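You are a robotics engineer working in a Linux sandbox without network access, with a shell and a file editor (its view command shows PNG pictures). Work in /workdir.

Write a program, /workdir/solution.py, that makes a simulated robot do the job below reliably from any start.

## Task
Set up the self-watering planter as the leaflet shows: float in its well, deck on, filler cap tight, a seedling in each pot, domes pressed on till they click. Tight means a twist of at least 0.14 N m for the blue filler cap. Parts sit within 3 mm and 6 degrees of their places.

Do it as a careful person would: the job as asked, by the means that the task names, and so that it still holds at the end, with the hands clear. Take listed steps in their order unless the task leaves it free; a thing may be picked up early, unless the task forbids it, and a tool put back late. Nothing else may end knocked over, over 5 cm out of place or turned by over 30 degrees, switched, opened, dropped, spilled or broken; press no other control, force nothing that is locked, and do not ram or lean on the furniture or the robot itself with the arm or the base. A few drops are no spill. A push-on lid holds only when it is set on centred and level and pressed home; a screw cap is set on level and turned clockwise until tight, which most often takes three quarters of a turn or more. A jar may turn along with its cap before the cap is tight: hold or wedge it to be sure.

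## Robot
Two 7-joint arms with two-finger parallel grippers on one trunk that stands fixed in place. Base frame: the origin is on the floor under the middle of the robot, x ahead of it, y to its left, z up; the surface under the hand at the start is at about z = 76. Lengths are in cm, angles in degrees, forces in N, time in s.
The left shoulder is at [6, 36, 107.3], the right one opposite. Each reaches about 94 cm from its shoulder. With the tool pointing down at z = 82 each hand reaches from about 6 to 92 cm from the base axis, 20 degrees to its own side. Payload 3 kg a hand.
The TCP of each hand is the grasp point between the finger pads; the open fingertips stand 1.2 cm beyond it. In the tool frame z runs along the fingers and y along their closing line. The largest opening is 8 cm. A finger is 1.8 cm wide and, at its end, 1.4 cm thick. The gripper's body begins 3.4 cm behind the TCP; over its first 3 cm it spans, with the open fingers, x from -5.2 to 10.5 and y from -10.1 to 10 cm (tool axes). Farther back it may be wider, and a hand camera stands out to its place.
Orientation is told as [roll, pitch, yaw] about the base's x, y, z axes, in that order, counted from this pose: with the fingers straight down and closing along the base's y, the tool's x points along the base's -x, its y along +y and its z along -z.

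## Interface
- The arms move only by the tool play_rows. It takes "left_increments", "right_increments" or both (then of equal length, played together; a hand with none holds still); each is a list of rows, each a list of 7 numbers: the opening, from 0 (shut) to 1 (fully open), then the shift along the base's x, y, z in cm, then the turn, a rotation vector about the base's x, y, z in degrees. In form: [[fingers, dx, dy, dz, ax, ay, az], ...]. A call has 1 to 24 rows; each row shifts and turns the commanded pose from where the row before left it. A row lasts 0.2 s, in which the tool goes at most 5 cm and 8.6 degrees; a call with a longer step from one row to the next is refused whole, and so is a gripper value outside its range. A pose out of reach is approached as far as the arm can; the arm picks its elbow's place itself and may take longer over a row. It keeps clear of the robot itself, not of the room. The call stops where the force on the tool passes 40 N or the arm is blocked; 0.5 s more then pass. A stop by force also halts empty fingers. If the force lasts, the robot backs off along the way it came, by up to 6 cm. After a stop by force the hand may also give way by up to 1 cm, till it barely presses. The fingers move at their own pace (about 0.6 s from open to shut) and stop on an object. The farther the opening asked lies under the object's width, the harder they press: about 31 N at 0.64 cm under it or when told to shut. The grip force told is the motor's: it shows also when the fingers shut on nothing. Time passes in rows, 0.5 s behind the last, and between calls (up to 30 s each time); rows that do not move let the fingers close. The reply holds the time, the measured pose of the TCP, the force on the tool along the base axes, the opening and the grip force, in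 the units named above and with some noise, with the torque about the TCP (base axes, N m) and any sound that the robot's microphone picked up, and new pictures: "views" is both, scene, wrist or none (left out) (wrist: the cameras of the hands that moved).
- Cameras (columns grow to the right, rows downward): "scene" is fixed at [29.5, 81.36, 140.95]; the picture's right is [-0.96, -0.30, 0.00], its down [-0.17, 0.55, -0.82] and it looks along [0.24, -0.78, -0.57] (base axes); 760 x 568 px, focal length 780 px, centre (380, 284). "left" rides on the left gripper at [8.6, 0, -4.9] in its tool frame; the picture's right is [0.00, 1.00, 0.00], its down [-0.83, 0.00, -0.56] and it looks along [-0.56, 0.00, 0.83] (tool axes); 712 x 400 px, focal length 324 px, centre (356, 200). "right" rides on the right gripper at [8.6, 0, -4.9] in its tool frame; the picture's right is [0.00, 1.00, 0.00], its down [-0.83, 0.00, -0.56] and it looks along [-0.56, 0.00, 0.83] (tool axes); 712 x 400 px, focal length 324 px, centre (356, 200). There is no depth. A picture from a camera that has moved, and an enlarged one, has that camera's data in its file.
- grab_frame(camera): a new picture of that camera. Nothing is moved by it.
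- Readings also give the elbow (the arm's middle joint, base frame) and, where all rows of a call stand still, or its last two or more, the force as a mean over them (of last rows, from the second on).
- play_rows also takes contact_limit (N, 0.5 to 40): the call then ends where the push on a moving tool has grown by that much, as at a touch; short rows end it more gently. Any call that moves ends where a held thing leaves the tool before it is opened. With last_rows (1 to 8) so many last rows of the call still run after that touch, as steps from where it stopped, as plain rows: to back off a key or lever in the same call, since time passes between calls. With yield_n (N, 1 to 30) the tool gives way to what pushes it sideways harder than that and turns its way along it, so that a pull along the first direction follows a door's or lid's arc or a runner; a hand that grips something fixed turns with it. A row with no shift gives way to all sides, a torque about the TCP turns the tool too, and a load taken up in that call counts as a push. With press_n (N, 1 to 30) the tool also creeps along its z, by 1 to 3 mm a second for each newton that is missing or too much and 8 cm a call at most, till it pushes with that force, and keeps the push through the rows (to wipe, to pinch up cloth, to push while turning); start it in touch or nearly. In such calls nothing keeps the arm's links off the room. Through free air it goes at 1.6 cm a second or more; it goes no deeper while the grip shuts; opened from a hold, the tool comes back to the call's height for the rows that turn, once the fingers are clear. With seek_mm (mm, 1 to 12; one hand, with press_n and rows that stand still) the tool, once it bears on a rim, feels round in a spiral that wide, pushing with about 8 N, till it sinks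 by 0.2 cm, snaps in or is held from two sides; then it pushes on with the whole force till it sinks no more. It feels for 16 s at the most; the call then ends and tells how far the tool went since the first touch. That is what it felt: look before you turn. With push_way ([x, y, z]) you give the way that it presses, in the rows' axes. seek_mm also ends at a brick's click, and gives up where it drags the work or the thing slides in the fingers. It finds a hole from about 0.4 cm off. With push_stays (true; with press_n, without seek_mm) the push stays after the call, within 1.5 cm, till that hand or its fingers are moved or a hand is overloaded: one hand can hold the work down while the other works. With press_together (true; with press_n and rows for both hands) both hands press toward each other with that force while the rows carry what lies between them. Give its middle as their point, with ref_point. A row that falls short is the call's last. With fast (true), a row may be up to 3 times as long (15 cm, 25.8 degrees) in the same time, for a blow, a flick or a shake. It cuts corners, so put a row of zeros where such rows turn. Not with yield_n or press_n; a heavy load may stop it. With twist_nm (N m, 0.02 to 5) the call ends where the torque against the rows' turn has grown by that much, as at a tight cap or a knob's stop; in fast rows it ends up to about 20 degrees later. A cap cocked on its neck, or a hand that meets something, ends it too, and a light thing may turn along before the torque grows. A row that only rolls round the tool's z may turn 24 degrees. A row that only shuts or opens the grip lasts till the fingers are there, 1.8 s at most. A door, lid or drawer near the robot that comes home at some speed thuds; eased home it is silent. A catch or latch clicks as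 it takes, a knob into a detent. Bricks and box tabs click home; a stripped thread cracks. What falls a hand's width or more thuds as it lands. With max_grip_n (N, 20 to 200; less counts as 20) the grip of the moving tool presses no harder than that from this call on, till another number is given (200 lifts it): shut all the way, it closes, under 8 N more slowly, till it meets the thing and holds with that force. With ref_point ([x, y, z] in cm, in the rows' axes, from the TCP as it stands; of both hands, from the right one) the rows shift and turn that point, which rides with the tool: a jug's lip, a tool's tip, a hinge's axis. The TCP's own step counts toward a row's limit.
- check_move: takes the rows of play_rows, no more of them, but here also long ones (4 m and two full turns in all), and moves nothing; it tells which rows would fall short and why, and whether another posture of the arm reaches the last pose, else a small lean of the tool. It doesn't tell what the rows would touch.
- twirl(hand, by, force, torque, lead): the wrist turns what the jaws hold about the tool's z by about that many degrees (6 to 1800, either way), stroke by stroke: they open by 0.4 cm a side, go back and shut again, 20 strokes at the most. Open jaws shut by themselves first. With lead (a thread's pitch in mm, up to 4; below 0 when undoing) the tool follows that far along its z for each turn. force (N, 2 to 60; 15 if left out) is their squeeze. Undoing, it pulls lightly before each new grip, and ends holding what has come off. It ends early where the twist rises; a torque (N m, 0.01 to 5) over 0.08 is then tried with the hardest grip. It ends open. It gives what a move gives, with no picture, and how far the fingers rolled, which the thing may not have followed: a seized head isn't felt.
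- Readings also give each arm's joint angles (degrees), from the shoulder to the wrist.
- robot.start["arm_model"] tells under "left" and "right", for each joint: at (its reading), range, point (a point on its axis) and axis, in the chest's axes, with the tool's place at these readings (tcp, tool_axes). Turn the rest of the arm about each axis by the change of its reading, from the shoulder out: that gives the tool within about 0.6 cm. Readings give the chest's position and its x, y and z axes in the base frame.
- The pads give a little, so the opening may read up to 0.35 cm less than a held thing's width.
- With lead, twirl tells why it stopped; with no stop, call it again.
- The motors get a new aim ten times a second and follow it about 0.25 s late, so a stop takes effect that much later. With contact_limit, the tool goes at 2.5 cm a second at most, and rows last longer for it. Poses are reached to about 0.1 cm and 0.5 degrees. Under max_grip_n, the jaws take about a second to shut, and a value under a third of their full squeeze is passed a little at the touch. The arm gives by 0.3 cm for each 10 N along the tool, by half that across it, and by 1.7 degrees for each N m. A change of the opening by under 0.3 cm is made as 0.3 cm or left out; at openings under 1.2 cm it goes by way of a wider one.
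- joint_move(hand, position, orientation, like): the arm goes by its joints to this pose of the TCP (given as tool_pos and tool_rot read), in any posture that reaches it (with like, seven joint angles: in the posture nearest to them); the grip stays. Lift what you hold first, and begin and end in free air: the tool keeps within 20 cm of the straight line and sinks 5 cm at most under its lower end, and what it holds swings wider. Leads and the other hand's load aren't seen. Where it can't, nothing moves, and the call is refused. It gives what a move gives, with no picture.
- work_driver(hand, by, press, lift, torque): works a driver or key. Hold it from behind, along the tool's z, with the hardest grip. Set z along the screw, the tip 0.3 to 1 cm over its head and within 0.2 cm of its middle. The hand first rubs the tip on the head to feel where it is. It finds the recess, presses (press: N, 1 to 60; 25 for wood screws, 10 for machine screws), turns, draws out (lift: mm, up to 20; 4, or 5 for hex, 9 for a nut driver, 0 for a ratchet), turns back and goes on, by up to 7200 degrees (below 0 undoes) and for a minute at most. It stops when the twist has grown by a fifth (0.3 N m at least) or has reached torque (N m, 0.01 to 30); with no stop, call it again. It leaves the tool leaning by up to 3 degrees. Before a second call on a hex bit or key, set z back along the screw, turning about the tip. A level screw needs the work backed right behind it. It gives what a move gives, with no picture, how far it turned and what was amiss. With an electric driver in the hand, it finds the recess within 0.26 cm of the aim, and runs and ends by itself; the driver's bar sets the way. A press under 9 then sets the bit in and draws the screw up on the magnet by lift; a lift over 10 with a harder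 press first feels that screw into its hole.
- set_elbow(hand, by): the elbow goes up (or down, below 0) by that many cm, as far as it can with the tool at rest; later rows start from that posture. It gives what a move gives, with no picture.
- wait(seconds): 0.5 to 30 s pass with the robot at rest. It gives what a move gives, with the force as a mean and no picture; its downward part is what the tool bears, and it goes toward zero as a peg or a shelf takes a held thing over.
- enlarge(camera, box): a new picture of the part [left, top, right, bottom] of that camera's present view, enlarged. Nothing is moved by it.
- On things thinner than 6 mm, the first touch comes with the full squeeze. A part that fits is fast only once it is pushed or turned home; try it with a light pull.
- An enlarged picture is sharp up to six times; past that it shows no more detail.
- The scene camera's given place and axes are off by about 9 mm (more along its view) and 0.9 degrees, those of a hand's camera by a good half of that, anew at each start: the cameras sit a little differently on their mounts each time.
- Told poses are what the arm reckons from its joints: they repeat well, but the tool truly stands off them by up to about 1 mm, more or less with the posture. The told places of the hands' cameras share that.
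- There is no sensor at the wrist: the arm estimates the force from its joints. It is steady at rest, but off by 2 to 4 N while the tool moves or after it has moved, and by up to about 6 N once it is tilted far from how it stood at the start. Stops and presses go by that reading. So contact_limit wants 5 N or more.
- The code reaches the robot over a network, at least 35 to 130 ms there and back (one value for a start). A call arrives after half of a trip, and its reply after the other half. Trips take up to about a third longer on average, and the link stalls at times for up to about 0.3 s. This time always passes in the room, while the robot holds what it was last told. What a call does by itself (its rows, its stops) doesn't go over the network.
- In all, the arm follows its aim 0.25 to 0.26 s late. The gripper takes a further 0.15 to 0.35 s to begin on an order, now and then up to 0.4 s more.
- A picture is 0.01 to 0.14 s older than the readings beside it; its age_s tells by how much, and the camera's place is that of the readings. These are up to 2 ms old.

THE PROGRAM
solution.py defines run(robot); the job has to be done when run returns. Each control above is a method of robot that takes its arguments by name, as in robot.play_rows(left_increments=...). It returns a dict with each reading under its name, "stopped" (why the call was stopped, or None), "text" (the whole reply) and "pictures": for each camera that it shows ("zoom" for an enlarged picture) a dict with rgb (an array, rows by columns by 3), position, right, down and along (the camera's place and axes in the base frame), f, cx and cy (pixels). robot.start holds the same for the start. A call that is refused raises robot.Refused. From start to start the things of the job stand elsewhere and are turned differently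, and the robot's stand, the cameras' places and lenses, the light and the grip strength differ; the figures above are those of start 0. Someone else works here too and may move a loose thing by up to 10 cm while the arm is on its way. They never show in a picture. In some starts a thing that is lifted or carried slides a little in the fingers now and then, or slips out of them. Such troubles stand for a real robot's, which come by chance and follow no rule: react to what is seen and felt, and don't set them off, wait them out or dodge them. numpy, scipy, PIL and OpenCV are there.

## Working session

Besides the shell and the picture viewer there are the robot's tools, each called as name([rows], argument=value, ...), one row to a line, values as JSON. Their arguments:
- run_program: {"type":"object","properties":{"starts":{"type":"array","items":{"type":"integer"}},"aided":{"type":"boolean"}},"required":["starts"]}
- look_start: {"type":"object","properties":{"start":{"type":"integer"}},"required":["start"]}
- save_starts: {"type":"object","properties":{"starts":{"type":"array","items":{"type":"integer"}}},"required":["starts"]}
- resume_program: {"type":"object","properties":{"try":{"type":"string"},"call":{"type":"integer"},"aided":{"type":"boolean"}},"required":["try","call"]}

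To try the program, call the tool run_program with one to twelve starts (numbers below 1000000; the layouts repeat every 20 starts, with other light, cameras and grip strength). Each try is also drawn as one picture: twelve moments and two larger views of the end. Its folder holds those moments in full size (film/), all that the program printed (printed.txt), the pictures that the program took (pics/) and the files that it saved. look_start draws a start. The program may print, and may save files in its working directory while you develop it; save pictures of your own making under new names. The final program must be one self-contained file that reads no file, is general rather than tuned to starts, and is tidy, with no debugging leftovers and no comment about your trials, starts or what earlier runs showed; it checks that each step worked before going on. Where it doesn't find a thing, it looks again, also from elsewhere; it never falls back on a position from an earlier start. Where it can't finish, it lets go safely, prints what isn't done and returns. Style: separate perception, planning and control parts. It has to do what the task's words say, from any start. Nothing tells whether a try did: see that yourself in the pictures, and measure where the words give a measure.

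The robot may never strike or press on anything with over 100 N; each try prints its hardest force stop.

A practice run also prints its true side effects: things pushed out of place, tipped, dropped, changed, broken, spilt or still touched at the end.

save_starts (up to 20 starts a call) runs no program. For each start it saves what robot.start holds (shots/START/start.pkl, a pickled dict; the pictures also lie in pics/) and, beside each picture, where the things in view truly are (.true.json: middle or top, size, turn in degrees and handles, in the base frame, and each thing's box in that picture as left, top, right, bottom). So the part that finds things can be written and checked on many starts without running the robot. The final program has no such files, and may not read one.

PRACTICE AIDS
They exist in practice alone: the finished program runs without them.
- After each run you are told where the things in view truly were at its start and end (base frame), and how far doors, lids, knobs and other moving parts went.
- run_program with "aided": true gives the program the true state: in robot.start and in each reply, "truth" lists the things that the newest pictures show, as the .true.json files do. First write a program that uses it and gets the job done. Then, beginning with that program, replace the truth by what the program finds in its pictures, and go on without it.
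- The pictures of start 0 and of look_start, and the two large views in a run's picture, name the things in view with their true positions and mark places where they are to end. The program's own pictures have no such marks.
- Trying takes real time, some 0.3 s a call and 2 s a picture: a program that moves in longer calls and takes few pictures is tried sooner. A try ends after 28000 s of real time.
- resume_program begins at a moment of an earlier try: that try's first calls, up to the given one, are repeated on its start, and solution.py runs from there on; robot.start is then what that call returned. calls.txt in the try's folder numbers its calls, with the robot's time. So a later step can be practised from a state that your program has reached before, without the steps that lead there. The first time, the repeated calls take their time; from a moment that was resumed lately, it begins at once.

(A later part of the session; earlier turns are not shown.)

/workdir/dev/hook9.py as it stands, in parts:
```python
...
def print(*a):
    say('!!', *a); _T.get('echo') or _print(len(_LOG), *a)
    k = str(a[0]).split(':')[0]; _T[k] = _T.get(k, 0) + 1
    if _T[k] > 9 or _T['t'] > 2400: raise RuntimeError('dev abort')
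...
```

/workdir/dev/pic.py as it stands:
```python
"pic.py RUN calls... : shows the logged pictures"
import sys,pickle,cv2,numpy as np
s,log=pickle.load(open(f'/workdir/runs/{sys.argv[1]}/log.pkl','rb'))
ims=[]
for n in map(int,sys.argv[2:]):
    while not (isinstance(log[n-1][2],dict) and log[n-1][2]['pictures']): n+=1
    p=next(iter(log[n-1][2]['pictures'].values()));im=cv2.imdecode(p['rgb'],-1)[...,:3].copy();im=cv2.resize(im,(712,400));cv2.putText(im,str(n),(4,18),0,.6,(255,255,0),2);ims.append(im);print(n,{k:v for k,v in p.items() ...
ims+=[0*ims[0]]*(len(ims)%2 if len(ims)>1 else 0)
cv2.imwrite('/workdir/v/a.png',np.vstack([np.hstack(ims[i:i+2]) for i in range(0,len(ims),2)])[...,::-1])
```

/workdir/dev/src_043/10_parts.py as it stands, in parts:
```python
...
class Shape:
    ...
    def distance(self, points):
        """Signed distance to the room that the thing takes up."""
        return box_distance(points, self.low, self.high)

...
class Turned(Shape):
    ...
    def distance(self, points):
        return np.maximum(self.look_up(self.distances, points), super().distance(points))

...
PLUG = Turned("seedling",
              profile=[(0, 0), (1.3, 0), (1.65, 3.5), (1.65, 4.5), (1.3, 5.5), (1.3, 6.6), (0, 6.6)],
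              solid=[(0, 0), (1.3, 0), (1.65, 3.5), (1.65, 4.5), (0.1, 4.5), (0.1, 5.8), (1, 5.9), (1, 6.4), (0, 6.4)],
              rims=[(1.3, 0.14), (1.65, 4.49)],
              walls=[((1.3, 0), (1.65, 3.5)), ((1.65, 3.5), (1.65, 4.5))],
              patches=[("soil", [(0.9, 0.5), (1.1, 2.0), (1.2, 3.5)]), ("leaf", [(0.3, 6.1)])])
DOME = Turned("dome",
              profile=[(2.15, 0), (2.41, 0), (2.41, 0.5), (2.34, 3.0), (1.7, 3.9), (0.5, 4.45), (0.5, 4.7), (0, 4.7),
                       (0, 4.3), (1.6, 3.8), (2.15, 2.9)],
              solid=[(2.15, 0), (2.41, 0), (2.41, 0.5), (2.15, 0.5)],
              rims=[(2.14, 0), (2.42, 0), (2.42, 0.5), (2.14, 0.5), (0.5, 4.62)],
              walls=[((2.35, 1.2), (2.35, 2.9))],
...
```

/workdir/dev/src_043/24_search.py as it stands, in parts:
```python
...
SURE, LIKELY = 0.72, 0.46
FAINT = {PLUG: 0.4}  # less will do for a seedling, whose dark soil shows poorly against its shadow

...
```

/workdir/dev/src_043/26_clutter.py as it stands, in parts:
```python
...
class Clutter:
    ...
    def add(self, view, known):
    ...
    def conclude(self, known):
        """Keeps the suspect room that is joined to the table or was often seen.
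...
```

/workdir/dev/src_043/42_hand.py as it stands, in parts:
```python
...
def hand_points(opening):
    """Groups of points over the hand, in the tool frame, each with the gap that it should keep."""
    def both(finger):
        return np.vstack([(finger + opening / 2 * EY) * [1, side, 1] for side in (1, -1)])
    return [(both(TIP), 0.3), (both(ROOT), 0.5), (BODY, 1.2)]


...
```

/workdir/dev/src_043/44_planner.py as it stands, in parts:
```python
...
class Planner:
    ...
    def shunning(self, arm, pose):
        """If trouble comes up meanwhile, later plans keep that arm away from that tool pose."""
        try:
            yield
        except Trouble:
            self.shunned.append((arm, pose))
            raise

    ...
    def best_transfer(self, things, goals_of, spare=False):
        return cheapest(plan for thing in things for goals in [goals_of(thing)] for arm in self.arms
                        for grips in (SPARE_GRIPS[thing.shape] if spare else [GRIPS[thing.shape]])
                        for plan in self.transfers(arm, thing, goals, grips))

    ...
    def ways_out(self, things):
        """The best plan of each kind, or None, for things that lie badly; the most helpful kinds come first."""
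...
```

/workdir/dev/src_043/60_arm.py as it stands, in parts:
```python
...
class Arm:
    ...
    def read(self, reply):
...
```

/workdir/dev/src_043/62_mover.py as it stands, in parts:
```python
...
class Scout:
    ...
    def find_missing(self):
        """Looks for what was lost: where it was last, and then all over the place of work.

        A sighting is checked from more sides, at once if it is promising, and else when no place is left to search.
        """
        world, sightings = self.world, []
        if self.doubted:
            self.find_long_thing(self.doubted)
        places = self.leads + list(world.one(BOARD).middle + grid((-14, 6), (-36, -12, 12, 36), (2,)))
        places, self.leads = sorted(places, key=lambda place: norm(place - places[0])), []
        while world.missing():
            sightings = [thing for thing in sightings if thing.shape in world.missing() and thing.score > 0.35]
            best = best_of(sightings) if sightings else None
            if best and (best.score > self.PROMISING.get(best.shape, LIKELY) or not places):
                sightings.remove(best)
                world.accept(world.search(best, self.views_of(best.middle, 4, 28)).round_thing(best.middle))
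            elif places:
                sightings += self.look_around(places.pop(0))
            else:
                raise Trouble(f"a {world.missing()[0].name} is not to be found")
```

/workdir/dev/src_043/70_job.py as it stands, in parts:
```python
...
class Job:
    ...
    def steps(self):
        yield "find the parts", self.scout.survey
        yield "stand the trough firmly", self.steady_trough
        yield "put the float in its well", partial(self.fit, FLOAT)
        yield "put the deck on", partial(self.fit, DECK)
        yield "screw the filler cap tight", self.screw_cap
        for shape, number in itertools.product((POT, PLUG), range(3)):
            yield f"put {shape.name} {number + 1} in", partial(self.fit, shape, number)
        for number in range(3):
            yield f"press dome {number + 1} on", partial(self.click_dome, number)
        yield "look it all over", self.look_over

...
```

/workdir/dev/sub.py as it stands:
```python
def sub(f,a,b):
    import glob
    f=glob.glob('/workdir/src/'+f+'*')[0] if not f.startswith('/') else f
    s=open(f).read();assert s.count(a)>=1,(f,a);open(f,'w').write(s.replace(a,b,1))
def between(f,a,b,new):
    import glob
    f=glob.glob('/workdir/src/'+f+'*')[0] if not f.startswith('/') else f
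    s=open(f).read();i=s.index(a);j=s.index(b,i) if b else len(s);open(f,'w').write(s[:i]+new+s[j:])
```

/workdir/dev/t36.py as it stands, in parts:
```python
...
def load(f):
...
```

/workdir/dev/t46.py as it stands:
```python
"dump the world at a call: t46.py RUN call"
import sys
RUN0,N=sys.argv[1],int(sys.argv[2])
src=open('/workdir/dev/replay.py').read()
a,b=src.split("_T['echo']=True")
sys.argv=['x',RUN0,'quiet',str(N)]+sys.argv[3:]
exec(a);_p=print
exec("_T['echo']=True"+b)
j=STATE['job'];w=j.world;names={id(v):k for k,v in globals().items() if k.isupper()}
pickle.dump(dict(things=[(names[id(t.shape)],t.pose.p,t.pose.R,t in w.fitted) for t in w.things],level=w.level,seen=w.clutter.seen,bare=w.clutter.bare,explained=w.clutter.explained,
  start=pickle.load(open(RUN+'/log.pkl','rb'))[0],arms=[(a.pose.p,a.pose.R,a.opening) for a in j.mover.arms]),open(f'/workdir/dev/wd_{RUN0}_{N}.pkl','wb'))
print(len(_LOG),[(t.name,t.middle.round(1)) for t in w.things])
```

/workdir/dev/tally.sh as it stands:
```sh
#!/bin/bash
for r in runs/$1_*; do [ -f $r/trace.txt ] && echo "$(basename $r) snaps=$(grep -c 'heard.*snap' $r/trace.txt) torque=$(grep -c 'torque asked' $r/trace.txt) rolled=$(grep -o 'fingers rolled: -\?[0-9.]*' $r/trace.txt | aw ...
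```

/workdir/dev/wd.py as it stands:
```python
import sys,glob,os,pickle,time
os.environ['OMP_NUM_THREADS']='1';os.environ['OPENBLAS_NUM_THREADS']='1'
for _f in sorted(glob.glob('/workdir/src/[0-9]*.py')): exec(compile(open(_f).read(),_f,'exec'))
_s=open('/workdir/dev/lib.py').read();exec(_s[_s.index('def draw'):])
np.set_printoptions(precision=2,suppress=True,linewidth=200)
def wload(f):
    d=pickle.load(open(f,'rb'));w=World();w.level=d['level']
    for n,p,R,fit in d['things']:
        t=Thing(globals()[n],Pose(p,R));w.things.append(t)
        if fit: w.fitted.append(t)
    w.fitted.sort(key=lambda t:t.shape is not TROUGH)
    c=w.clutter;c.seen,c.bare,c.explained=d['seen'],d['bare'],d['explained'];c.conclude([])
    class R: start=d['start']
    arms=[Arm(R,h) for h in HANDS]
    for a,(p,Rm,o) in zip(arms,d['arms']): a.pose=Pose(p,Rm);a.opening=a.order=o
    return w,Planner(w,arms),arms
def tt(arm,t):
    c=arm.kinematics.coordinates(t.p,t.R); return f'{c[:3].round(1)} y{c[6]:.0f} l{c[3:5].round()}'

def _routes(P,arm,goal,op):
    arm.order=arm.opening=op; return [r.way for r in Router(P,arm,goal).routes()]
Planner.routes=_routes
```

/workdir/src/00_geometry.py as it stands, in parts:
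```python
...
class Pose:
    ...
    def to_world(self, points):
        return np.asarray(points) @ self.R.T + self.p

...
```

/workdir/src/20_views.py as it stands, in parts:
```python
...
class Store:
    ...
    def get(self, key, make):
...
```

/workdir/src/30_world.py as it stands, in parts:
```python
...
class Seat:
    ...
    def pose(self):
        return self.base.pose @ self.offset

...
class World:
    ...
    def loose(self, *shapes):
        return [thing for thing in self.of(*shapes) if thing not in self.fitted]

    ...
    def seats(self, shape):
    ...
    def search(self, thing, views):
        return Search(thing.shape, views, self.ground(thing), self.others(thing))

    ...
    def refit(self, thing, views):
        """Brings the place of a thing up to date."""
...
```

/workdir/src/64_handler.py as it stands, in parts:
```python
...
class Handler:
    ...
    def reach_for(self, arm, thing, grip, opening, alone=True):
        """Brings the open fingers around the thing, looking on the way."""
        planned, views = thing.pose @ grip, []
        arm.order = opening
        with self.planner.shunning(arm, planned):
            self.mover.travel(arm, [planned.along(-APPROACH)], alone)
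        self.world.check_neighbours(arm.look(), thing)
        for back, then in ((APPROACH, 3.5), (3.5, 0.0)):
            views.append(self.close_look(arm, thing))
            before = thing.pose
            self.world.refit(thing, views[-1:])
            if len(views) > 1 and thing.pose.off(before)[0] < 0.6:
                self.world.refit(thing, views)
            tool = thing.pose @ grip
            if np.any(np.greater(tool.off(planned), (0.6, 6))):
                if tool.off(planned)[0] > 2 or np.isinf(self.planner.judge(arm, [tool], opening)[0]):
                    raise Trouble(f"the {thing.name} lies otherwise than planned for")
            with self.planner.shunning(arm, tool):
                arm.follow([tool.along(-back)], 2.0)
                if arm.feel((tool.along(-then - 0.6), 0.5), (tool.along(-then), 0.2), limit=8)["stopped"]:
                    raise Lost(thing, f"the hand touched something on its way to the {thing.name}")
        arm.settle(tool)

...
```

```bash
cd /workdir && dev/tally.sh 047; awk '$2>=270 && $2<=312 || $2>=440 && $2<=475' runs/047_start193/trace.txt | grep -v 'changed by as much' | cut -c1-190; echo; awk '$2>=102 && $2<=145' runs/047_start195/trace.txt | grep -v 'changed by as much' | cut -c1-170; echo; awk '$2>=155 && $2<=178' runs/047_start199/trace.txt | cut -c1-420
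```

```text
047_start191 snaps=3 torque=1 rolled=676 thud=0 narrow=0 maxcost=11.8 leant=0
047_start193 snaps=3 torque=1 rolled=683 thud=0 narrow=15 maxcost=33.1 leant=0
047_start194 snaps=3 torque=1 rolled=690 thud=0 narrow=0 maxcost=14.4 leant=0
047_start195 snaps=3 torque=1 rolled=722 thud=0 narrow=0 maxcost=25.1 leant=0
047_start196 snaps=3 torque=1 rolled=722 thud=0 narrow=0 maxcost=12.3 leant=0
047_start197 snaps=3 torque=1 rolled=679 thud=0 narrow=0 maxcost=22.4 leant=0
047_start198 snaps=3 torque=1 rolled=683 thud=0 narrow=0 maxcost=15.0 leant=0
047_start199 snaps=3 torque=1 rolled=674 thud=0 narrow=0 maxcost=26.9 leant=0
  499 273   refit pot 1 s0.77 m0.77 n2 [62.14 19.33 79.07] t0 
  504 276   refit pot 1 s0.73 m0.74 n1 [62.11 19.35 79.08] t0 
  504 276   refit pot 2 s0.78 m0.80 n1 [62.12 19.34 79.08] t0 
  515 283   route narrow 10.7 26 25
  537 289   held pot m0.62 slid [-0.01 -0.02 -0.01] [ 0.02 -0.01 -0.02] 
  537 290   planter ['0.67', '0.68', '0.65', '0.70', '0.72', '0.67', '0.67', '0.67', '0.65', '0.66', '0.67'] 
  537 290   base deck ['0.70'] [ 55.86 -11.85  83.53] 
  547 294   lowered left 0.09 off [0.07 0.02 0.09] F [-1.  -0.6  1.4] op 4.62 dq 18
  551 297   planter ['0.72', '0.66', '0.66'] 
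  551 297   seen_in pot False [(0.4, 0.4, [-0.04, 0.0, 0.02], 0.1), (0.59, 0.71, [-0.1, 0.07, -0.17], 0.3)]
  551 297 !! To put pot 1 in: the pot does not sit as it should.
  565 301   unwound left [ -5. -42. -24. 152. -17.  68. -17.]
  580 312   planter ['0.79', '0.80'] 
  580 312   seen_in pot True [(0.8, 0.86, [-0.07, 0.05, -0.05], 0.4), (0.8, 0.87, [-0.12, 0.06, -0.08], 0.5)]
  580 312 == put pot 2 in
  580 312 take left pot w4.7 cost 2.4 [68.7 16.4 81.5] y15 l[-3. 10.] -> [45.7 26.2 76. ] tilt 0>0
  846 440   refit seedling 1 s0.45 m0.60 n10 [62.14 10.34 80.41] t0 
  846 440   refit seedling 2 s0.49 m0.73 n3 [62.13 10.35 80.4 ] t0 
  857 447   route narrow 10.7 17 16
  872 451   held seedling m0.54 slid [0.12 0.02 0.15] [ 0.01 -0.   -0.01] 
  872 452   planter ['0.76', '0.76'] 
  872 452   base pot ['0.74'] [56.48 -3.04 82.  ] 
  883 457   lowered left 0.07 off [ 0.09 -0.01  0.07] F [-1.   1.6  4.1] op 3.14 dq 22
  887 460   planter ['0.70', '0.67', '0.67', '0.66', '0.69', '0.67', '0.69', '0.69', '0.67', '0.69', '0.69', '0.61'] 
  887 460   seen_in seedling False [(0.27, 0.5, [-0.03, 0.03, -0.09], 0.3), (0.28, 0.53, [-0.01, 0.07, -0.12], 1.2)]
  887 460 !! To put seedling 1 in: the seedling does not sit as it should.
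  887 460   route narrow 13.1 38 14

  115 102   large [('work board', [66.8, -10.1, 76.4], 0.66, -90, 0), ('deck', [72.3, -10.0, 79.5], 0.62, -90, 0), ('trough', [61.3, -10.0, 80.1], 0.7, -90, 0), ('leaflet
  115 102   parts pot [([73.8, 16.2, 79.1], 0.85, 0), ([66.6, 16.2, 79.0], 0.84, 0), ([56.9, 17.2, 79.0], 0.84, 0)] doubt
  115 102   parts seedling [([73.8, 9.0, 80.3], 0.79, 0), ([66.6, 9.0, 80.3], 0.79, 0), ([51.4, 5.8, 77.7], 0.57, 83)] doubt
  115 102   parts filler cap [([80.4, -23.5, 76.9], 0.84, 0)] doubt
  115 102   parts float [([81.7, -29.2, 78.9], 0.72, 0)] doubt
  115 102   parts dome [([49.4, -30.6, 78.4], 0.81, 150), ([79.0, -34.5, 78.5], 0.81, 0), ([64.2, -37.6, 79.5], 0.81, 0), ([70.5, -19.6, 81.6], 0.28, 76)] doubt
  115 102 == stand the trough firmly
  115 102 == put the float in its well
  115 102 take right float w0.8 cost 8.2 [ 81.5 -29.1  81.6] y-15 l[ -8. -29.] -> [ 61.4 -20.4  78. ] tilt 0>0
  149 106   refit float 1 s0.73 m0.69 n2 [ 81.59 -29.18  78.9 ] t0 
  154 109   refit float 1 s0.71 m0.67 n10 [ 81.51 -29.16  78.9 ] t0 
  154 109   refit float 2 s0.76 m0.71 n1 [ 81.55 -29.17  78.9 ] t0 
  169 119   held float m0.57 slid [-0.    0.01 -0.  ] [ 0.01 -0.   -0.01] 
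  169 120   planter ['0.82'] 
  169 120   base trough ['0.81'] [ 61.26 -10.05  80.1 ] 
  178 124   lowered left 0.05 off [-0.01 -0.02  0.05] F [-1.8 -0.1  0.3] op 0.72 dq 97
  182 127   planter ['0.77'] 
  182 127   seen_in float True [(0.58, 0.51, [0.01, 0.01, -0.02], 0.1), (0.57, 0.51, [-0.17, 0.16, -0.04], 2.3)]
  182 127 == put the deck on
  182 127 take right deck w2.2 cost 7.1 [ 72.3 -10.8  79.7] y0 l[-0. -0.] -> [ 61.3 -10.1  82.5] tilt 0>0
  185 130 REFUSED joint_move it found no way there; nothing moved
  185 130 !! To put the deck on: joint_move was refused: it found no way there; nothing moved.
  185 130 take right deck w2.2 cost 25.1 [ 72.3 -10.8  79.7] y0 l[-0. -0.] -> [ 61.3 -10.1  82.5] tilt 0>0
  190 134   refit deck 1 s0.81 m0.85 n2 [72.28 -9.98 79.44] t0 
  194 137   refit deck 1 s0.80 m0.86 n1 [72.31 -9.96 79.45] t0 
  194 137   refit deck 2 s0.85 m0.88 n1 [72.3  -9.97 79.45] t0 

  225 155   seen_in deck True [(0.78, 0.79, [0.01, -0.01, -0.02], 0.5), (0.79, 0.8, [0.01, -0.01, -0.04], 0.9)]
  225 155 == screw the filler cap tight
  225 155 take right filler cap w3.3 cost 16.2 [85.2 -2.9 77.7] y180 l[  0. -30.] -> [65.4 13.7 83.9] tilt 0>0
  234 159   unwound left [-12. -40. -18. 152. -13.  67. -21.]
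  241 164   refit filler cap 1 s0.72 m0.71 n1 [85.33 -2.87 76.86] t0 
  244 166    play_rows {'contact_limit': 8} right hand out of reach, approached as far as the arm can: row 5 (row 5: joint 1, 2 at its end (1 is at the shoulder); short by 0.6 cm and 0.0 degrees) [81.59, -3.0, 83.91] [-0.4, -1.4, 0.4]
  244 167   refit filler cap 1 s0.78 m0.75 n1 [85.35 -2.87 76.9 ] t0 
  244 167   refit filler cap 2 s0.84 m0.83 n1 [85.34 -2.87 76.92] t0 
  245 168    play_rows {} right hand out of reach, approached as far as the arm can: row 2 (row 2: joint 1, 2 at its end (1 is at the shoulder); short by 1.3 cm and 0.0 degrees) [81.72, -3.07, 83.41] [0.9, -1.1, 1.3]
  245 168 !! To screw the filler cap tight: the right arm did not get where it should: it fell short.
  245 168 take right filler cap w3.3 cost 26.9 [85.2 -2.9 77.8] y195 l[  8. -29.] -> [65.4 13.7 83.9] tilt 0>0
  257 172   unwound right [ -3. -42. -26. 152. -18.  68. -16.]
  265 177   refit filler cap 1 s0.74 m0.71 n1 [85.3  -2.86 76.91] t0 
```

```bash
cd /workdir && grep -E 'take|large|parts' runs/047_start193/trace.txt | cut -c1-230; python dev/t46.py 047_start193 313 >/dev/null; cat dev/t80.py; python dev/t80.py dev/wd_047_start193_313.pkl | cut -c1-130 | head -70
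```

```text
    0 0 == find the parts
  120 102   large [('work board', [61.7, -9.8, 76.5], 0.65, -90, 1), ('deck', [67.3, -9.9, 79.3], 0.47, -90, 0), ('trough', [53.6, -11.9, 80.0], 0.78, -93, 0), ('leaflet', [81.3, 10.7, 89.5], 0.76, -90, 0)]
  120 102   parts pot [([68.7, 16.4, 79.0], 0.79, 0), ([62.1, 19.5, 79.1], 0.77, 0), ([47.3, 16.1, 78.0], 0.71, 80)] doubt
  120 102   parts seedling [([68.7, 9.2, 80.3], 0.73, 0), ([62.1, 10.6, 80.3], 0.68, 0), ([61.8, 19.2, 80.2], 0.27, 0), ([68.7, 16.3, 80.2], 0.25, 8)] doubt
  120 102   parts filler cap [([74.1, -21.9, 76.8], 0.86, 0)] doubt
  120 102   parts float [([78.6, -34.2, 78.8], 0.7, 0)] doubt
  120 102   parts dome [([77.1, -39.8, 78.3], 0.83, 0), ([51.6, -37.2, 79.4], 0.82, 0), ([65.0, -36.8, 79.4], 0.76, 0)] doubt
  169 112   parts seedling [([46.5, 4.1, 77.7], 0.48, 82)] doubt
  192 124   accept parts seedling True s0.44 [46.43  4.02 77.7 ] 
  192 124 take right trough w0.95 cost 3.2 [ 56.8 -12.1  82.4] y87 l[0. 0.] -> [ 55.6 -11.9  77. ] tilt 0>0
  241 160 take right float w0.8 cost 8.1 [ 78.5 -34.3  81.5] y30 l[ 10. -17.] -> [ 55.2 -22.3  78.1] tilt 0>0
  278 185 take right deck w2.2 cost 7.7 [ 67.3 -10.7  79.6] y0 l[ 0. -0.] -> [ 55.7 -12.   82.5] tilt 0>0
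  312 210 take right filler cap w3.3 cost 3.1 [ 74.1 -21.9  77.7] y-0 l[  0. -10.] -> [ 55.2 -22.3  84. ] tilt 0>0
  480 266 take left pot w4.7 cost 18.0 [62.  19.6 81.8] y-60 l[-35. -20.] -> [56.4 -3.2 80. ] tilt 0>0
  580 312 take left pot w4.7 cost 2.4 [68.7 16.4 81.5] y15 l[-3. 10.] -> [45.7 26.2 76. ] tilt 0>0
  630 340 take left pot w4.7 cost 25.9 [45.8 26.2 80.7] y-150 l[-20.  35.] -> [55.9 -9.6 80. ] tilt 0>0
  694 368 take left pot w4.7 cost 12.8 [45.  15.8 78.7] y-173 l[  3. -29.] -> [53.7 26.7 76.5] tilt 80>16
  743 394 take left pot w4.7 cost 33.1 [53.7 26.7 80.5] y-75 l[0. 0.] -> [ 55.7 -15.8  80. ] tilt 0>0
  820 431 take left seedling w3.3 cost 19.7 [62.1 10.7 82.2] y-90 l[-40.   0.] -> [56.4 -3.1 80.4] tilt 0>0
  935 476 take right seedling w3.3 cost 22.9 [68.6  9.1 82.2] y210 l[ 15. -26.] -> [56.  -9.6 80.4] tilt 0>0
 1009 507 take right seedling w3.3 cost 31.0 [44.5  4.  78.2] y179 l[ -1. -51.] -> [ 55.6 -15.9  80.4] tilt 81>0
 1067 536 take right dome w4.75 cost 7.3 [ 51.5 -37.3  79.7] y30 l[ 10. -17.] -> [56.3 -3.3 84.1] tilt 0>0
 1141 572 take right dome w4.75 cost 4.8 [ 65.  -36.7  79.7] y105 l[-19.  -5.] -> [55.9 -9.5 84.1] tilt 0>0
 1223 610 take right dome w4.75 cost 10.9 [ 77.1 -39.8  78.2] y-90 l[-0. -0.] -> [ 55.7 -16.1  84.1] tilt 0>0
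"draw the clutter height map: t80.py wd"
exec(open('/workdir/dev/wd.py').read())
def cmap(w):
    c=w.clutter;occ=c.distances<=0
    top=np.where(occ.any(2),occ.shape[2]-np.argmax(occ[:,:,::-1],2),0)
    im=cv2.applyColorMap(np.uint8(top*255/32),cv2.COLORMAP_JET);im[top==0]=60
    k=9;im=cv2.resize(im,None,fx=k,fy=k,interpolation=0)
    def px(p): return tuple(int(v) for v in ((p[1]-c.LOW[1])/c.CELL*k+k/2,(p[0]-c.LOW[0])/c.CELL*k+k/2))
    for t in w.things:
        h=cv2.convexHull(np.array([px(p) for p in t.skin]));cv2.polylines(im,[h],True,(255,255,255),1)
    for x in range(40,111,10): cv2.putText(im,str(x),px((x,-78)),0,.4,(255,255,255),1)
    for y in range(-70,71,10): cv2.putText(im,str(y),px((35,y)),0,.4,(255,255,255),1)
    return im
if __name__=='__main__':
    cv2.imwrite('/workdir/v/a.png',np.vstack([cmap(wload(f)[0]) for f in sys.argv[1:]]))
```

View /workdir/v/a.png

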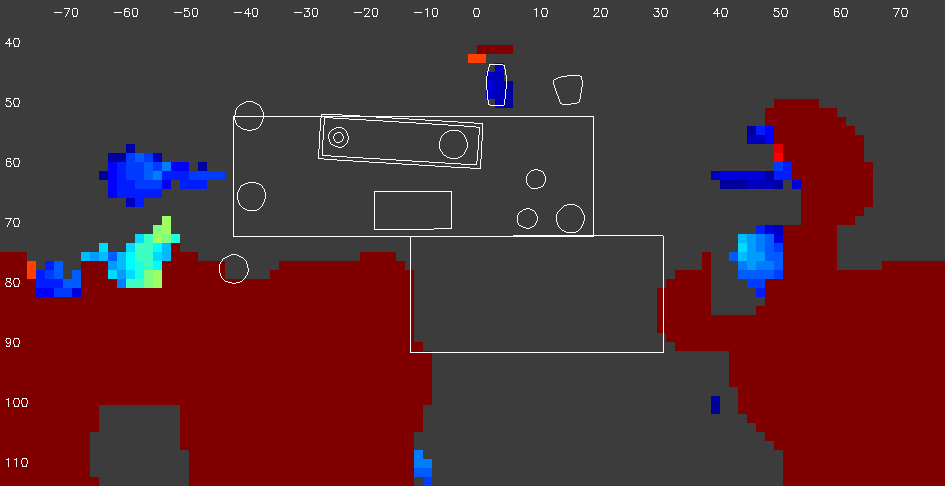

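```bash
cd /workdir && python - <<'E'
exec(open('/workdir/dev/sub.py').read())
sub('70','''        yield "stand the trough firmly"''','''        yield "tell the parts from other things", lambda: self.world.clutter.conclude(self.world.things)
        yield "stand the trough firmly"''')
E
python dev/pic.py 047_start193 28 32 36 40 106 109 112 121 >/dev/null
```

```text
(no output)
```

View /workdir/v/a.png

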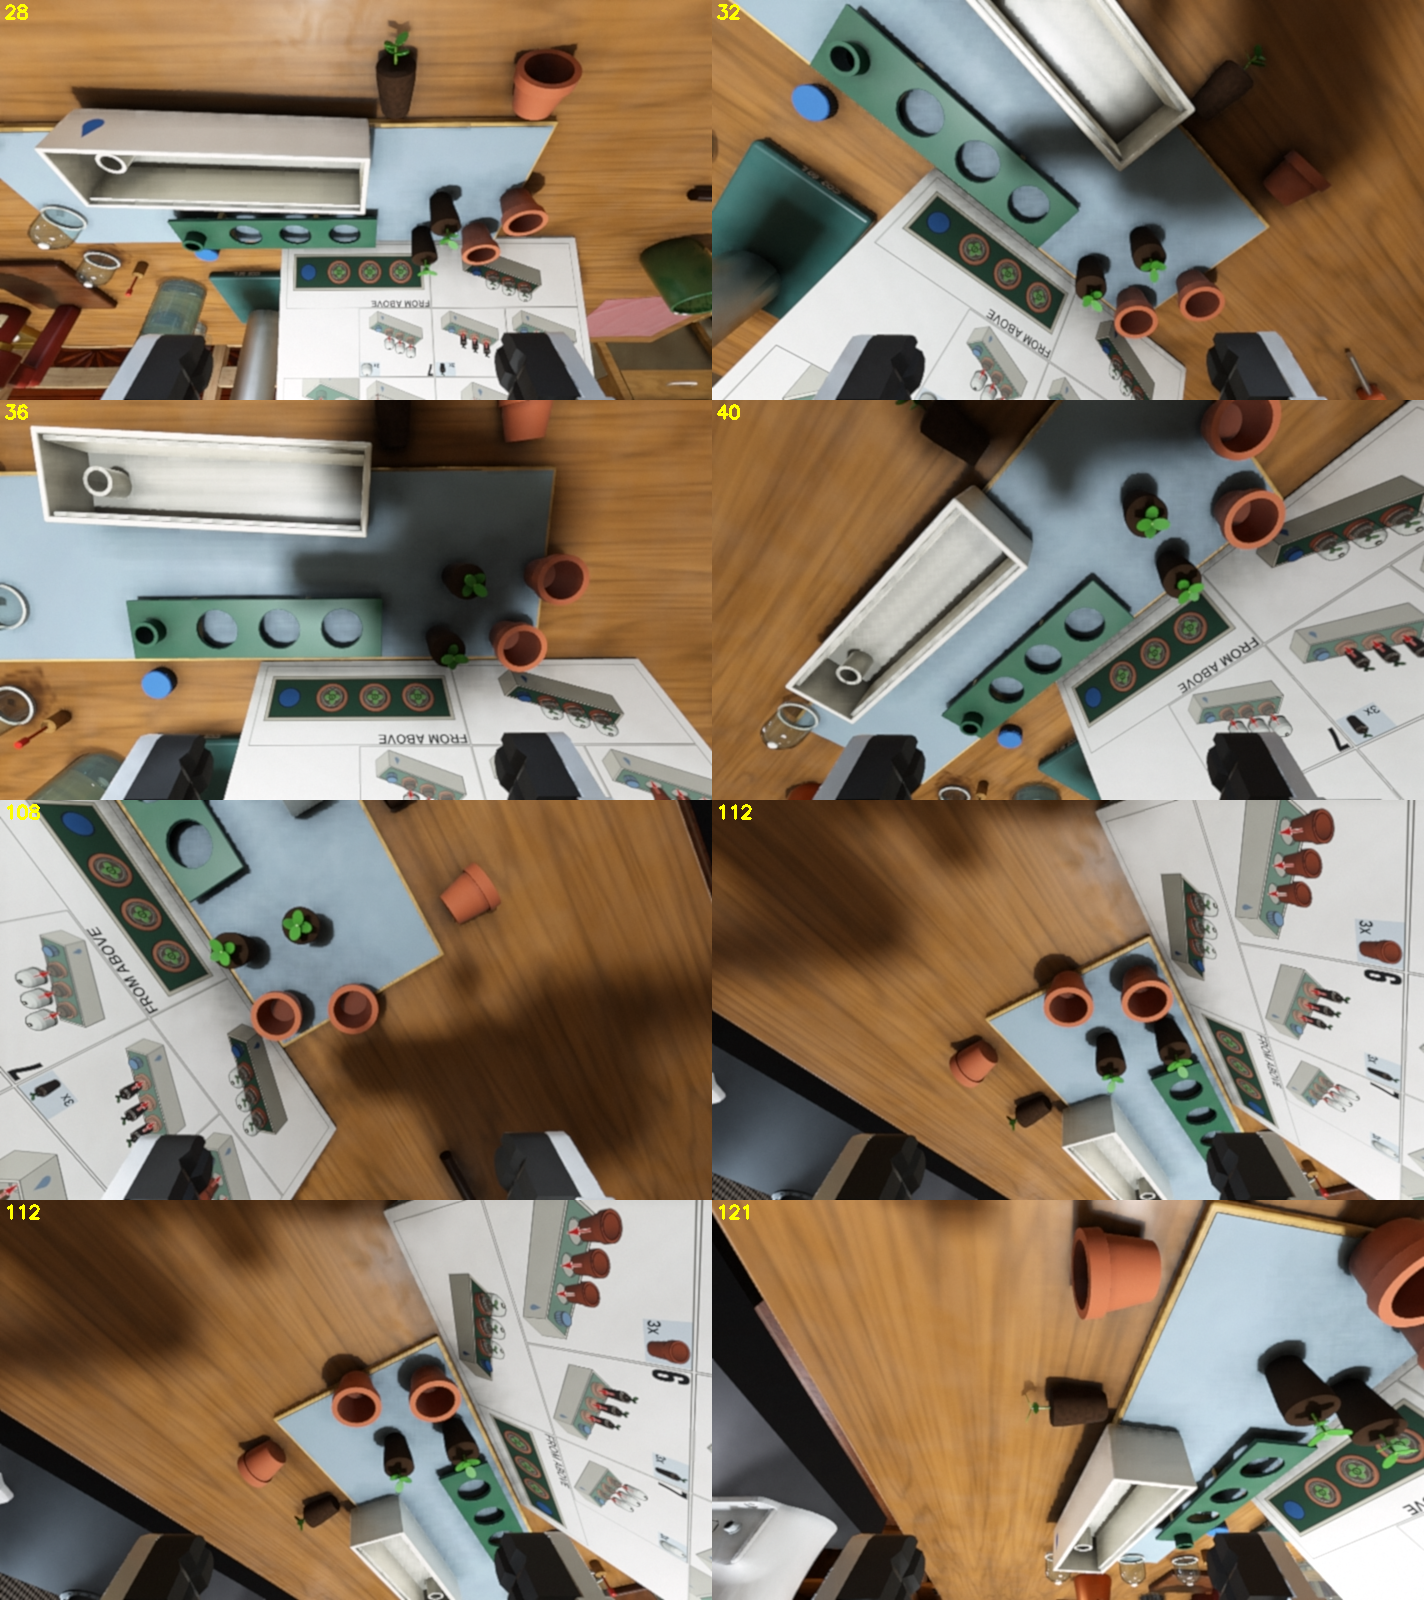

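```bash
cd /workdir && cat > dev/t87.py <<'E'
import glob,re,sys,numpy as np
from collections import defaultdict
A=defaultdict(list);B=defaultdict(list);C=defaultdict(list);D=defaultdict(list);L=defaultdict(list)
N={'pot':3,'seedling':3,'dome':3,'filler cap':1,'float':1}
for f in sorted(glob.glob('runs/0[3-9]*/trace.txt')):
    r=f.split('/')[1]
    if int(r[:3])<33: continue
    seen=set()
    for l in open(f):
        m=re.search(r'   parts ([a-z ]+) (\[.*\]) doubt',l)
        if m and m[1] not in seen:
            seen.add(m[1])
            try: s=[x[1] for x in eval(m[2])]+[0]*4
            except Exception: continue
            A[m[1]].append((s[N[m[1]]-1],r));B[m[1]].append((s[N[m[1]]],r))
        m=re.search(r'refit ([a-z ]+) \d s([\d.]+) m([\d.]+)',l)
        if m: C[m[1]].append((round(max(float(m[2]),float(m[3])-.08),2),r))
        m=re.search(r'accept parts ([a-z ]+) (True|False) s([\d.]+)',l)
        if m: D[m[1]].append((float(m[3]),m[2][0]))
        m=re.search(r'large (\[.*\])',l)
        if m:
            for x in eval(m[1]): L[x[0]].append((x[2],r))
for k in N:
    print(k,len(A[k]));print('  worst true',sorted(A[k])[:6]);print('  best false',sorted(B[k])[-4:]);print('  refit',sorted(C[k])[:6]);print('  accept',sorted(D[k])[:12])
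for k in L: print(k,sorted(L[k])[:5])
print(sorted(C['deck'])[:4],sorted(C['trough'])[:4])
E
python dev/t87.py | sed "s/_start/_/g; s/'//g"
```

```text
pot 81
  worst true [(0.69, 037_18), (0.71, 047_193), (0.72, 035_114), (0.72, 035_116), (0.74, 034_77), (0.74, 040_156)]
  best false [(0, 047_196), (0, 047_197), (0, 047_198), (0, 047_199)]
  refit [(0.68, 047_195), (0.69, 047_193), (0.7, 043_12), (0.71, 035_104), (0.71, 041_140), (0.71, 041_150)]
  accept [(0.68, T), (0.75, T), (0.77, T), (0.77, T), (0.79, T), (0.8, T), (0.8, T), (0.8, T), (0.8, T), (0.81, T), (0.81, T), (0.81, T)]
seedling 81
  worst true [(0, 037_18), (0.27, 047_193), (0.49, 040_158), (0.5, 035_116), (0.5, 047_196), (0.52, 035_104)]
  best false [(0.27, 035_104), (0.27, 036_135), (0.27, 040_144), (0.27, 040_151)]
  refit [(0.52, 047_193), (0.53, 037_11), (0.54, 039_0), (0.55, 034_76), (0.55, 038_0), (0.57, 034_78)]
  accept [(0.42, T), (0.44, T), (0.45, F), (0.45, F), (0.45, F), (0.46, F), (0.47, T), (0.47, T), (0.47, T), (0.47, T), (0.47, T), (0.48, T)]
dome 81
  worst true [(0.67, 034_77), (0.67, 040_158), (0.68, 043_17), (0.69, 036_135), (0.69, 037_7), (0.69, 046_186)]
  best false [(0.33, 040_146), (0.33, 043_9), (0.34, 036_121), (0.47, 040_158)]
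  refit [(0.46, 034_81), (0.47, 047_194), (0.5, 034_85), (0.5, 047_194), (0.51, 042_1), (0.52, 042_1)]
  accept [(0.55, T), (0.62, T), (0.7, T), (0.71, T), (0.73, T), (0.73, T), (0.75, T), (0.75, T), (0.75, T), (0.76, T), (0.76, T), (0.76, T)]
filler cap 81
  worst true [(0.73, 041_142), (0.75, 035_104), (0.75, 045_164), (0.76, 041_150), (0.77, 035_84), (0.77, 036_135)]
  best false [(0, 047_196), (0, 047_197), (0, 047_198), (0, 047_199)]
  refit [(0.55, 034_84), (0.58, 034_84), (0.6, 043_18), (0.61, 034_84), (0.62, 034_84), (0.63, 035_104)]
  accept [(0.76, T), (0.78, T), (0.78, T), (0.78, T), (0.8, T), (0.8, T), (0.81, T), (0.82, T), (0.84, T), (0.84, T), (0.86, T), (0.86, T)]
float 81
  worst true [(0.62, 046_188), (0.63, 045_165), (0.64, 037_0), (0.64, 038_0), (0.64, 039_0), (0.65, 036_135)]
  best false [(0.32, 045_165), (0.33, 037_0), (0.33, 038_0), (0.33, 039_0)]
  refit [(0.46, 035_84), (0.56, 037_11), (0.59, 040_144), (0.6, 037_0), (0.6, 038_0), (0.6, 039_0)]
  accept [(0.56, T), (0.56, T), (0.56, T), (0.57, T), (0.67, T), (0.72, T), (0.72, T), (0.73, T), (0.73, T), (0.73, T), (0.74, T), (0.77, T)]
work board [(0.61, 045_161), (0.62, 034_81), (0.62, 043_6), (0.62, 044_6), (0.63, 035_114)]
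deck [(0.44, 036_123), (0.45, 047_194), (0.47, 034_76), (0.47, 035_76), (0.47, 047_193)]
trough [(0.59, 035_114), (0.7, 047_195), (0.73, 041_142), (0.74, 040_159), (0.74, 041_140)]
leaflet [(0.46, 037_18), (0.62, 037_11), (0.68, 037_7), (0.68, 037_8), (0.69, 035_116)]
[(0.58, 043_18), (0.65, 037_2), (0.69, 037_7), (0.7, 033_65)] [(0.62, 035_114), (0.68, 035_84), (0.68, 040_156), (0.69, 034_84)]
```

```bash
cd /workdir && grep -E 'take.*dome|refit dome' runs/047_start194/trace.txt | cut -c1-150; grep -E 'take.*float|refit float' runs/035_start84/trace.txt | cut -c1-150
```

```text
  779 471 take right dome w4.75 cost 1.2 [ 46.6 -26.   79.8] y30 l[0. 0.] -> [ 51.4 -14.6  83.9] tilt 0>0
  785 475   refit dome 1 s0.41 m0.74 n2 [ 46.62 -26.02  79.38] t0 
  790 478   refit dome 1 s0.41 m0.55 n2 [ 46.62 -25.99  79.4 ] t0 
  790 478   refit dome 2 s0.43 m0.58 n2 [ 46.62 -26.    79.39] t0 
  831 507 take right dome w4.75 cost 2.8 [ 56.5 -31.3  79.7] y60 l[ 0. -0.] -> [50.8 -8.2 84. ] tilt 0>0
  836 511   refit dome 1 s0.53 m0.77 n3 [ 56.53 -31.21  79.4 ] t0 
  841 514   refit dome 1 s0.41 m0.76 n2 [ 56.53 -31.22  79.41] t0 
  841 514   refit dome 2 s0.50 m0.80 n2 [ 56.53 -31.22  79.41] t0 
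  885 543 take right dome w4.75 cost 10.5 [ 71.6 -34.8  78.1] y-30 l[-10. -17.] -> [50.3 -1.8 83.9] tilt 0>0
  890 547   refit dome 1 s0.81 m0.83 n2 [ 71.61 -34.81  78.3 ] t0 
  894 550   refit dome 1 s0.73 m0.77 n2 [ 71.61 -34.79  78.3 ] t0 
  894 550   refit dome 2 s0.81 m0.83 n2 [ 71.61 -34.8   78.3 ] t0 
  176 126 take right float w0.8 cost 7.7 [ 62.7 -29.7  82.6] y90 l[-20.  -0.] -> [55.5 11.8 78. ] tilt 0>0
  222 155 take right float w0.8 cost 7.7 [ 62.7 -29.7  82.6] y90 l[-20.  -0.] -> [55.5 11.8 78. ] tilt 0>0
  227 159   refit float 1 s0.46 m0.45 n11 [ 62.68 -29.8   79.89] t0  err[ 0.08  0.1  -0.01] tilt 0.0/0
  232 162   refit float 1 s0.68 m0.69 n9 [ 62.68 -29.85  79.88] t0  err[ 0.08  0.05 -0.02] tilt 0.0/0
  232 162   refit float 2 s0.62 m0.69 n1 [ 62.68 -29.82  79.86] t0  err[ 0.08  0.08 -0.04] tilt 0.0/0
```

```bash
cd /workdir && python dev/replay.py 047_start194 own quiet 475 478 511 514
```

```text
(no output)
```

View /workdir/v/a.png

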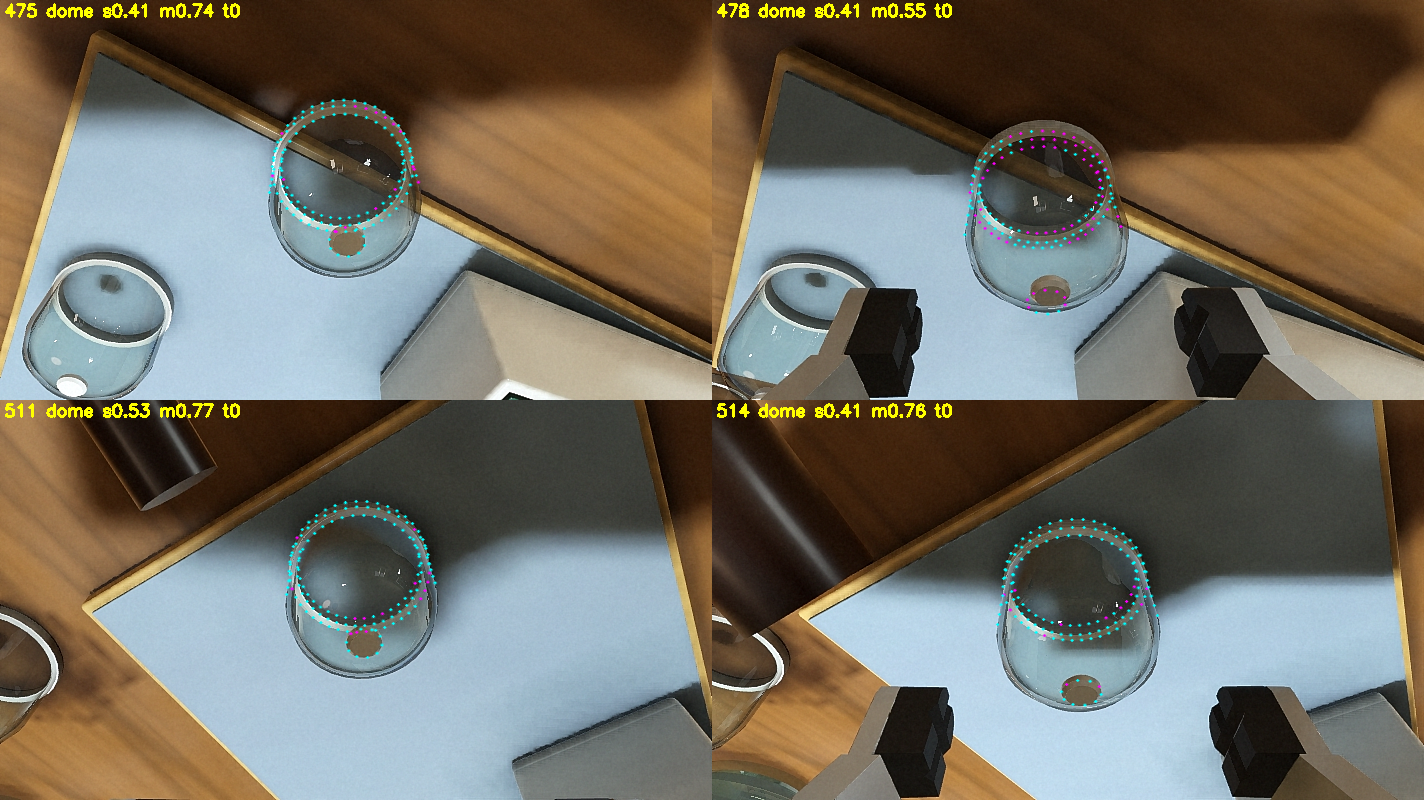

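```bash
cd /workdir && python - <<'E'
exec(open('/workdir/dev/sub.py').read())
sub('24',"FAINT = {PLUG: 0.4}","FAINT = {PLUG: 0.36}")
sub('62',"thing.score > 0.35]","thing.score > 0.3]")
sub('64','''            self.world.refit(thing, views[-1:])
''','''            with self.planner.shunning(arm, planned):
                self.world.refit(thing, views[-1:])
''')
E
awk '$2>=688 && $2<=716' runs/043_start17/trace.txt | cut -c1-260; grep -E 'coffee' runs/043_start17/printed.txt | head -2; python - <<'E'
import pickle
st,log=pickle.load(open('/workdir/runs/043_start17/log.pkl','rb'))
last=None
for i,(n,k,r) in enumerate(log,1):
    if isinstance(r,dict):
        for q in r.get('truth') or []:
            if q['name']=='coffee pot' and (q['centre'],q['yaw'])!=last: last=(q['centre'],q['yaw']);print(i,last)
E
```

```text
 1087 688    play_rows {'press_n': 20} heard: snap [51.15, 2.37, 89.81] [-2.4, 0.0, 19.8]
 1090 690 == press dome 3 on
 1090 690 take right dome w4.75 cost 17.6 [ 48.  -34.4  79.4] y60 l[-45.   7.] -> [ 42.2 -25.8  78.4] tilt 150>89
 1100 695   refit dome 1 s0.77 m0.76 n1 [ 48.33 -34.28  78.27] t150  err[ 0.03  0.02 -0.03] tilt 150.0/150
 1104 698   refit dome 1 s0.80 m0.79 n1 [ 48.33 -34.28  78.31] t150  err[0.03 0.02 0.01] tilt 149.7/150
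 1104 698   refit dome 2 s0.82 m0.80 n1 [ 48.33 -34.28  78.3 ] t150  err[ 0.03  0.02 -0.  ] tilt 149.9/150
 1120 708   held dome m0.63 slid [-0.    0.01 -0.01] [-0.01 -0.01 -0.02]  err[-0.01  0.04 -0.08] tilt 89.2/89
 1127 712   lowered left -0.06 off [ 0.09 -0.05 -0.06] F [ 0.6  2.1 -0.3] op 4.58 dq 1
 1130 715   refit dome 1 s0.79 m0.81 n2 [ 40.58 -24.27  78.24] t90  err[-0.02  0.03 -0.06] tilt 89.8/90
 1130 715 take right dome w4.75 cost 10.9 [ 40.4 -24.1  78.4] y130 l[-38. -32.] -> [51.2 -4.1 84. ] tilt 90>0
2 ([57.0, -41.3, 80.5], 90.0)
700 ([56.9, -43.8, 80.3], 91.0)
701 ([56.9, -44.0, 80.3], 90.0)
703 ([56.9, -44.1, 80.3], 90.0)
704 ([56.9, -44.4, 80.3], 90.0)
705 ([57.1, -45.2, 80.5], 90.0)
```

```bash
cd /workdir && python dev/t46.py 043_start17 691 own >/dev/null; python dev/t46.py 043_start9 773 own > /dev/null; cat > dev/t88.py <<'E'
exec(open('/workdir/dev/wd.py').read())
for f in sys.argv[1:]:
    w,P,arms=wload(f)
    t=w.loose(DOME)[0];seat=w.seats(DOME)[2]
    d=P.best_transfer([t],lambda t:[seat.pose]);print(f,d and (d.pick_cost,d.cost,d.arm.hand,tt(d.arm,t.pose@d.grip)))
    for p in P.ways_out([t]):
        if p:
            tool=p.thing.pose@p.grip if isinstance(p,Transfer) else p.tool
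            print(type(p).__name__,p.thing.name,round(getattr(p,'pick_cost',0),1),round(p.cost,1),p.arm.hand,tt(p.arm,tool),[w.clutter.distance(tool.to_world(q)).min().round(1) for q,_ in hand_points(6)])
        else: print(None)
E
python dev/t88.py dev/wd_043_start17_691.pkl dev/wd_043_start9_773.pkl;python dev/t80.py dev/wd_043_start17_691.pkl dev/wd_043_start9_773.pkl
```

```text
dev/wd_043_start17_691.pkl None
None
None
Transfer dome 12.3 17.6 right [ 48.  -34.4  79.4] y60 l[-45.   7.] [np.float64(3.4), np.float64(3.0), np.float64(0.0)]
Transfer dome 5.4 13.1 right [ 47.7 -34.2  80.1] y73 l[-41. -11.] [np.float64(4.2), np.float64(4.5), np.float64(1.5)]
Transfer dome 4.6 11.3 right [ 47.9 -34.5  79.5] y77 l[-21. -17.] [np.float64(4.2), np.float64(4.5), np.float64(1.5)]
Transfer dome 4.3 8.9 right [ 47.6 -34.3  80.1] y81 l[-32. -20.] [np.float64(4.5), np.float64(4.5), np.float64(2.1)]
Transfer dome 2.0 6.8 right [ 47.9 -34.7  79.5] y-4 l[ 20. -13.] [np.float64(5.4), np.float64(6.2), np.float64(3.4)]
Transfer dome 1.5 6.4 right [ 47.7 -35.   80.2] y-4 l[ 20. -13.] [np.float64(6.7), np.float64(5.6), np.float64(4.5)]
None
None
None
None
Shove dome 0 -5.6 right [ 51.6 -31.1  79.3] y0 l[-15. -15.] [np.float64(4.2), np.float64(4.5), np.float64(2.6)]
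dev/wd_043_start9_773.pkl None
Transfer dome 74.0 118.8 right [ 74.7 -42.1  78.5] y218 l[-12.  -9.] [np.float64(-0.6), np.float64(0.0), np.float64(-0.6)]
Transfer dome 57.3 65.9 right [ 74.8 -41.9  78.9] y34 l[-29.  16.] [np.float64(0.0), np.float64(0.0), np.float64(-1.9)]
Transfer dome 57.9 66.7 right [ 73.7 -42.9  78.5] y38 l[ 18. -24.] [np.float64(0.0), np.float64(0.0), np.float64(-0.6)]
Transfer dome 37.4 40.7 right [ 74.4 -41.8  78.7] y128 l[-36. -28.] [np.float64(0.0), np.float64(0.0), np.float64(-0.6)]
None
None
None
None
None
None
None
None
None
```

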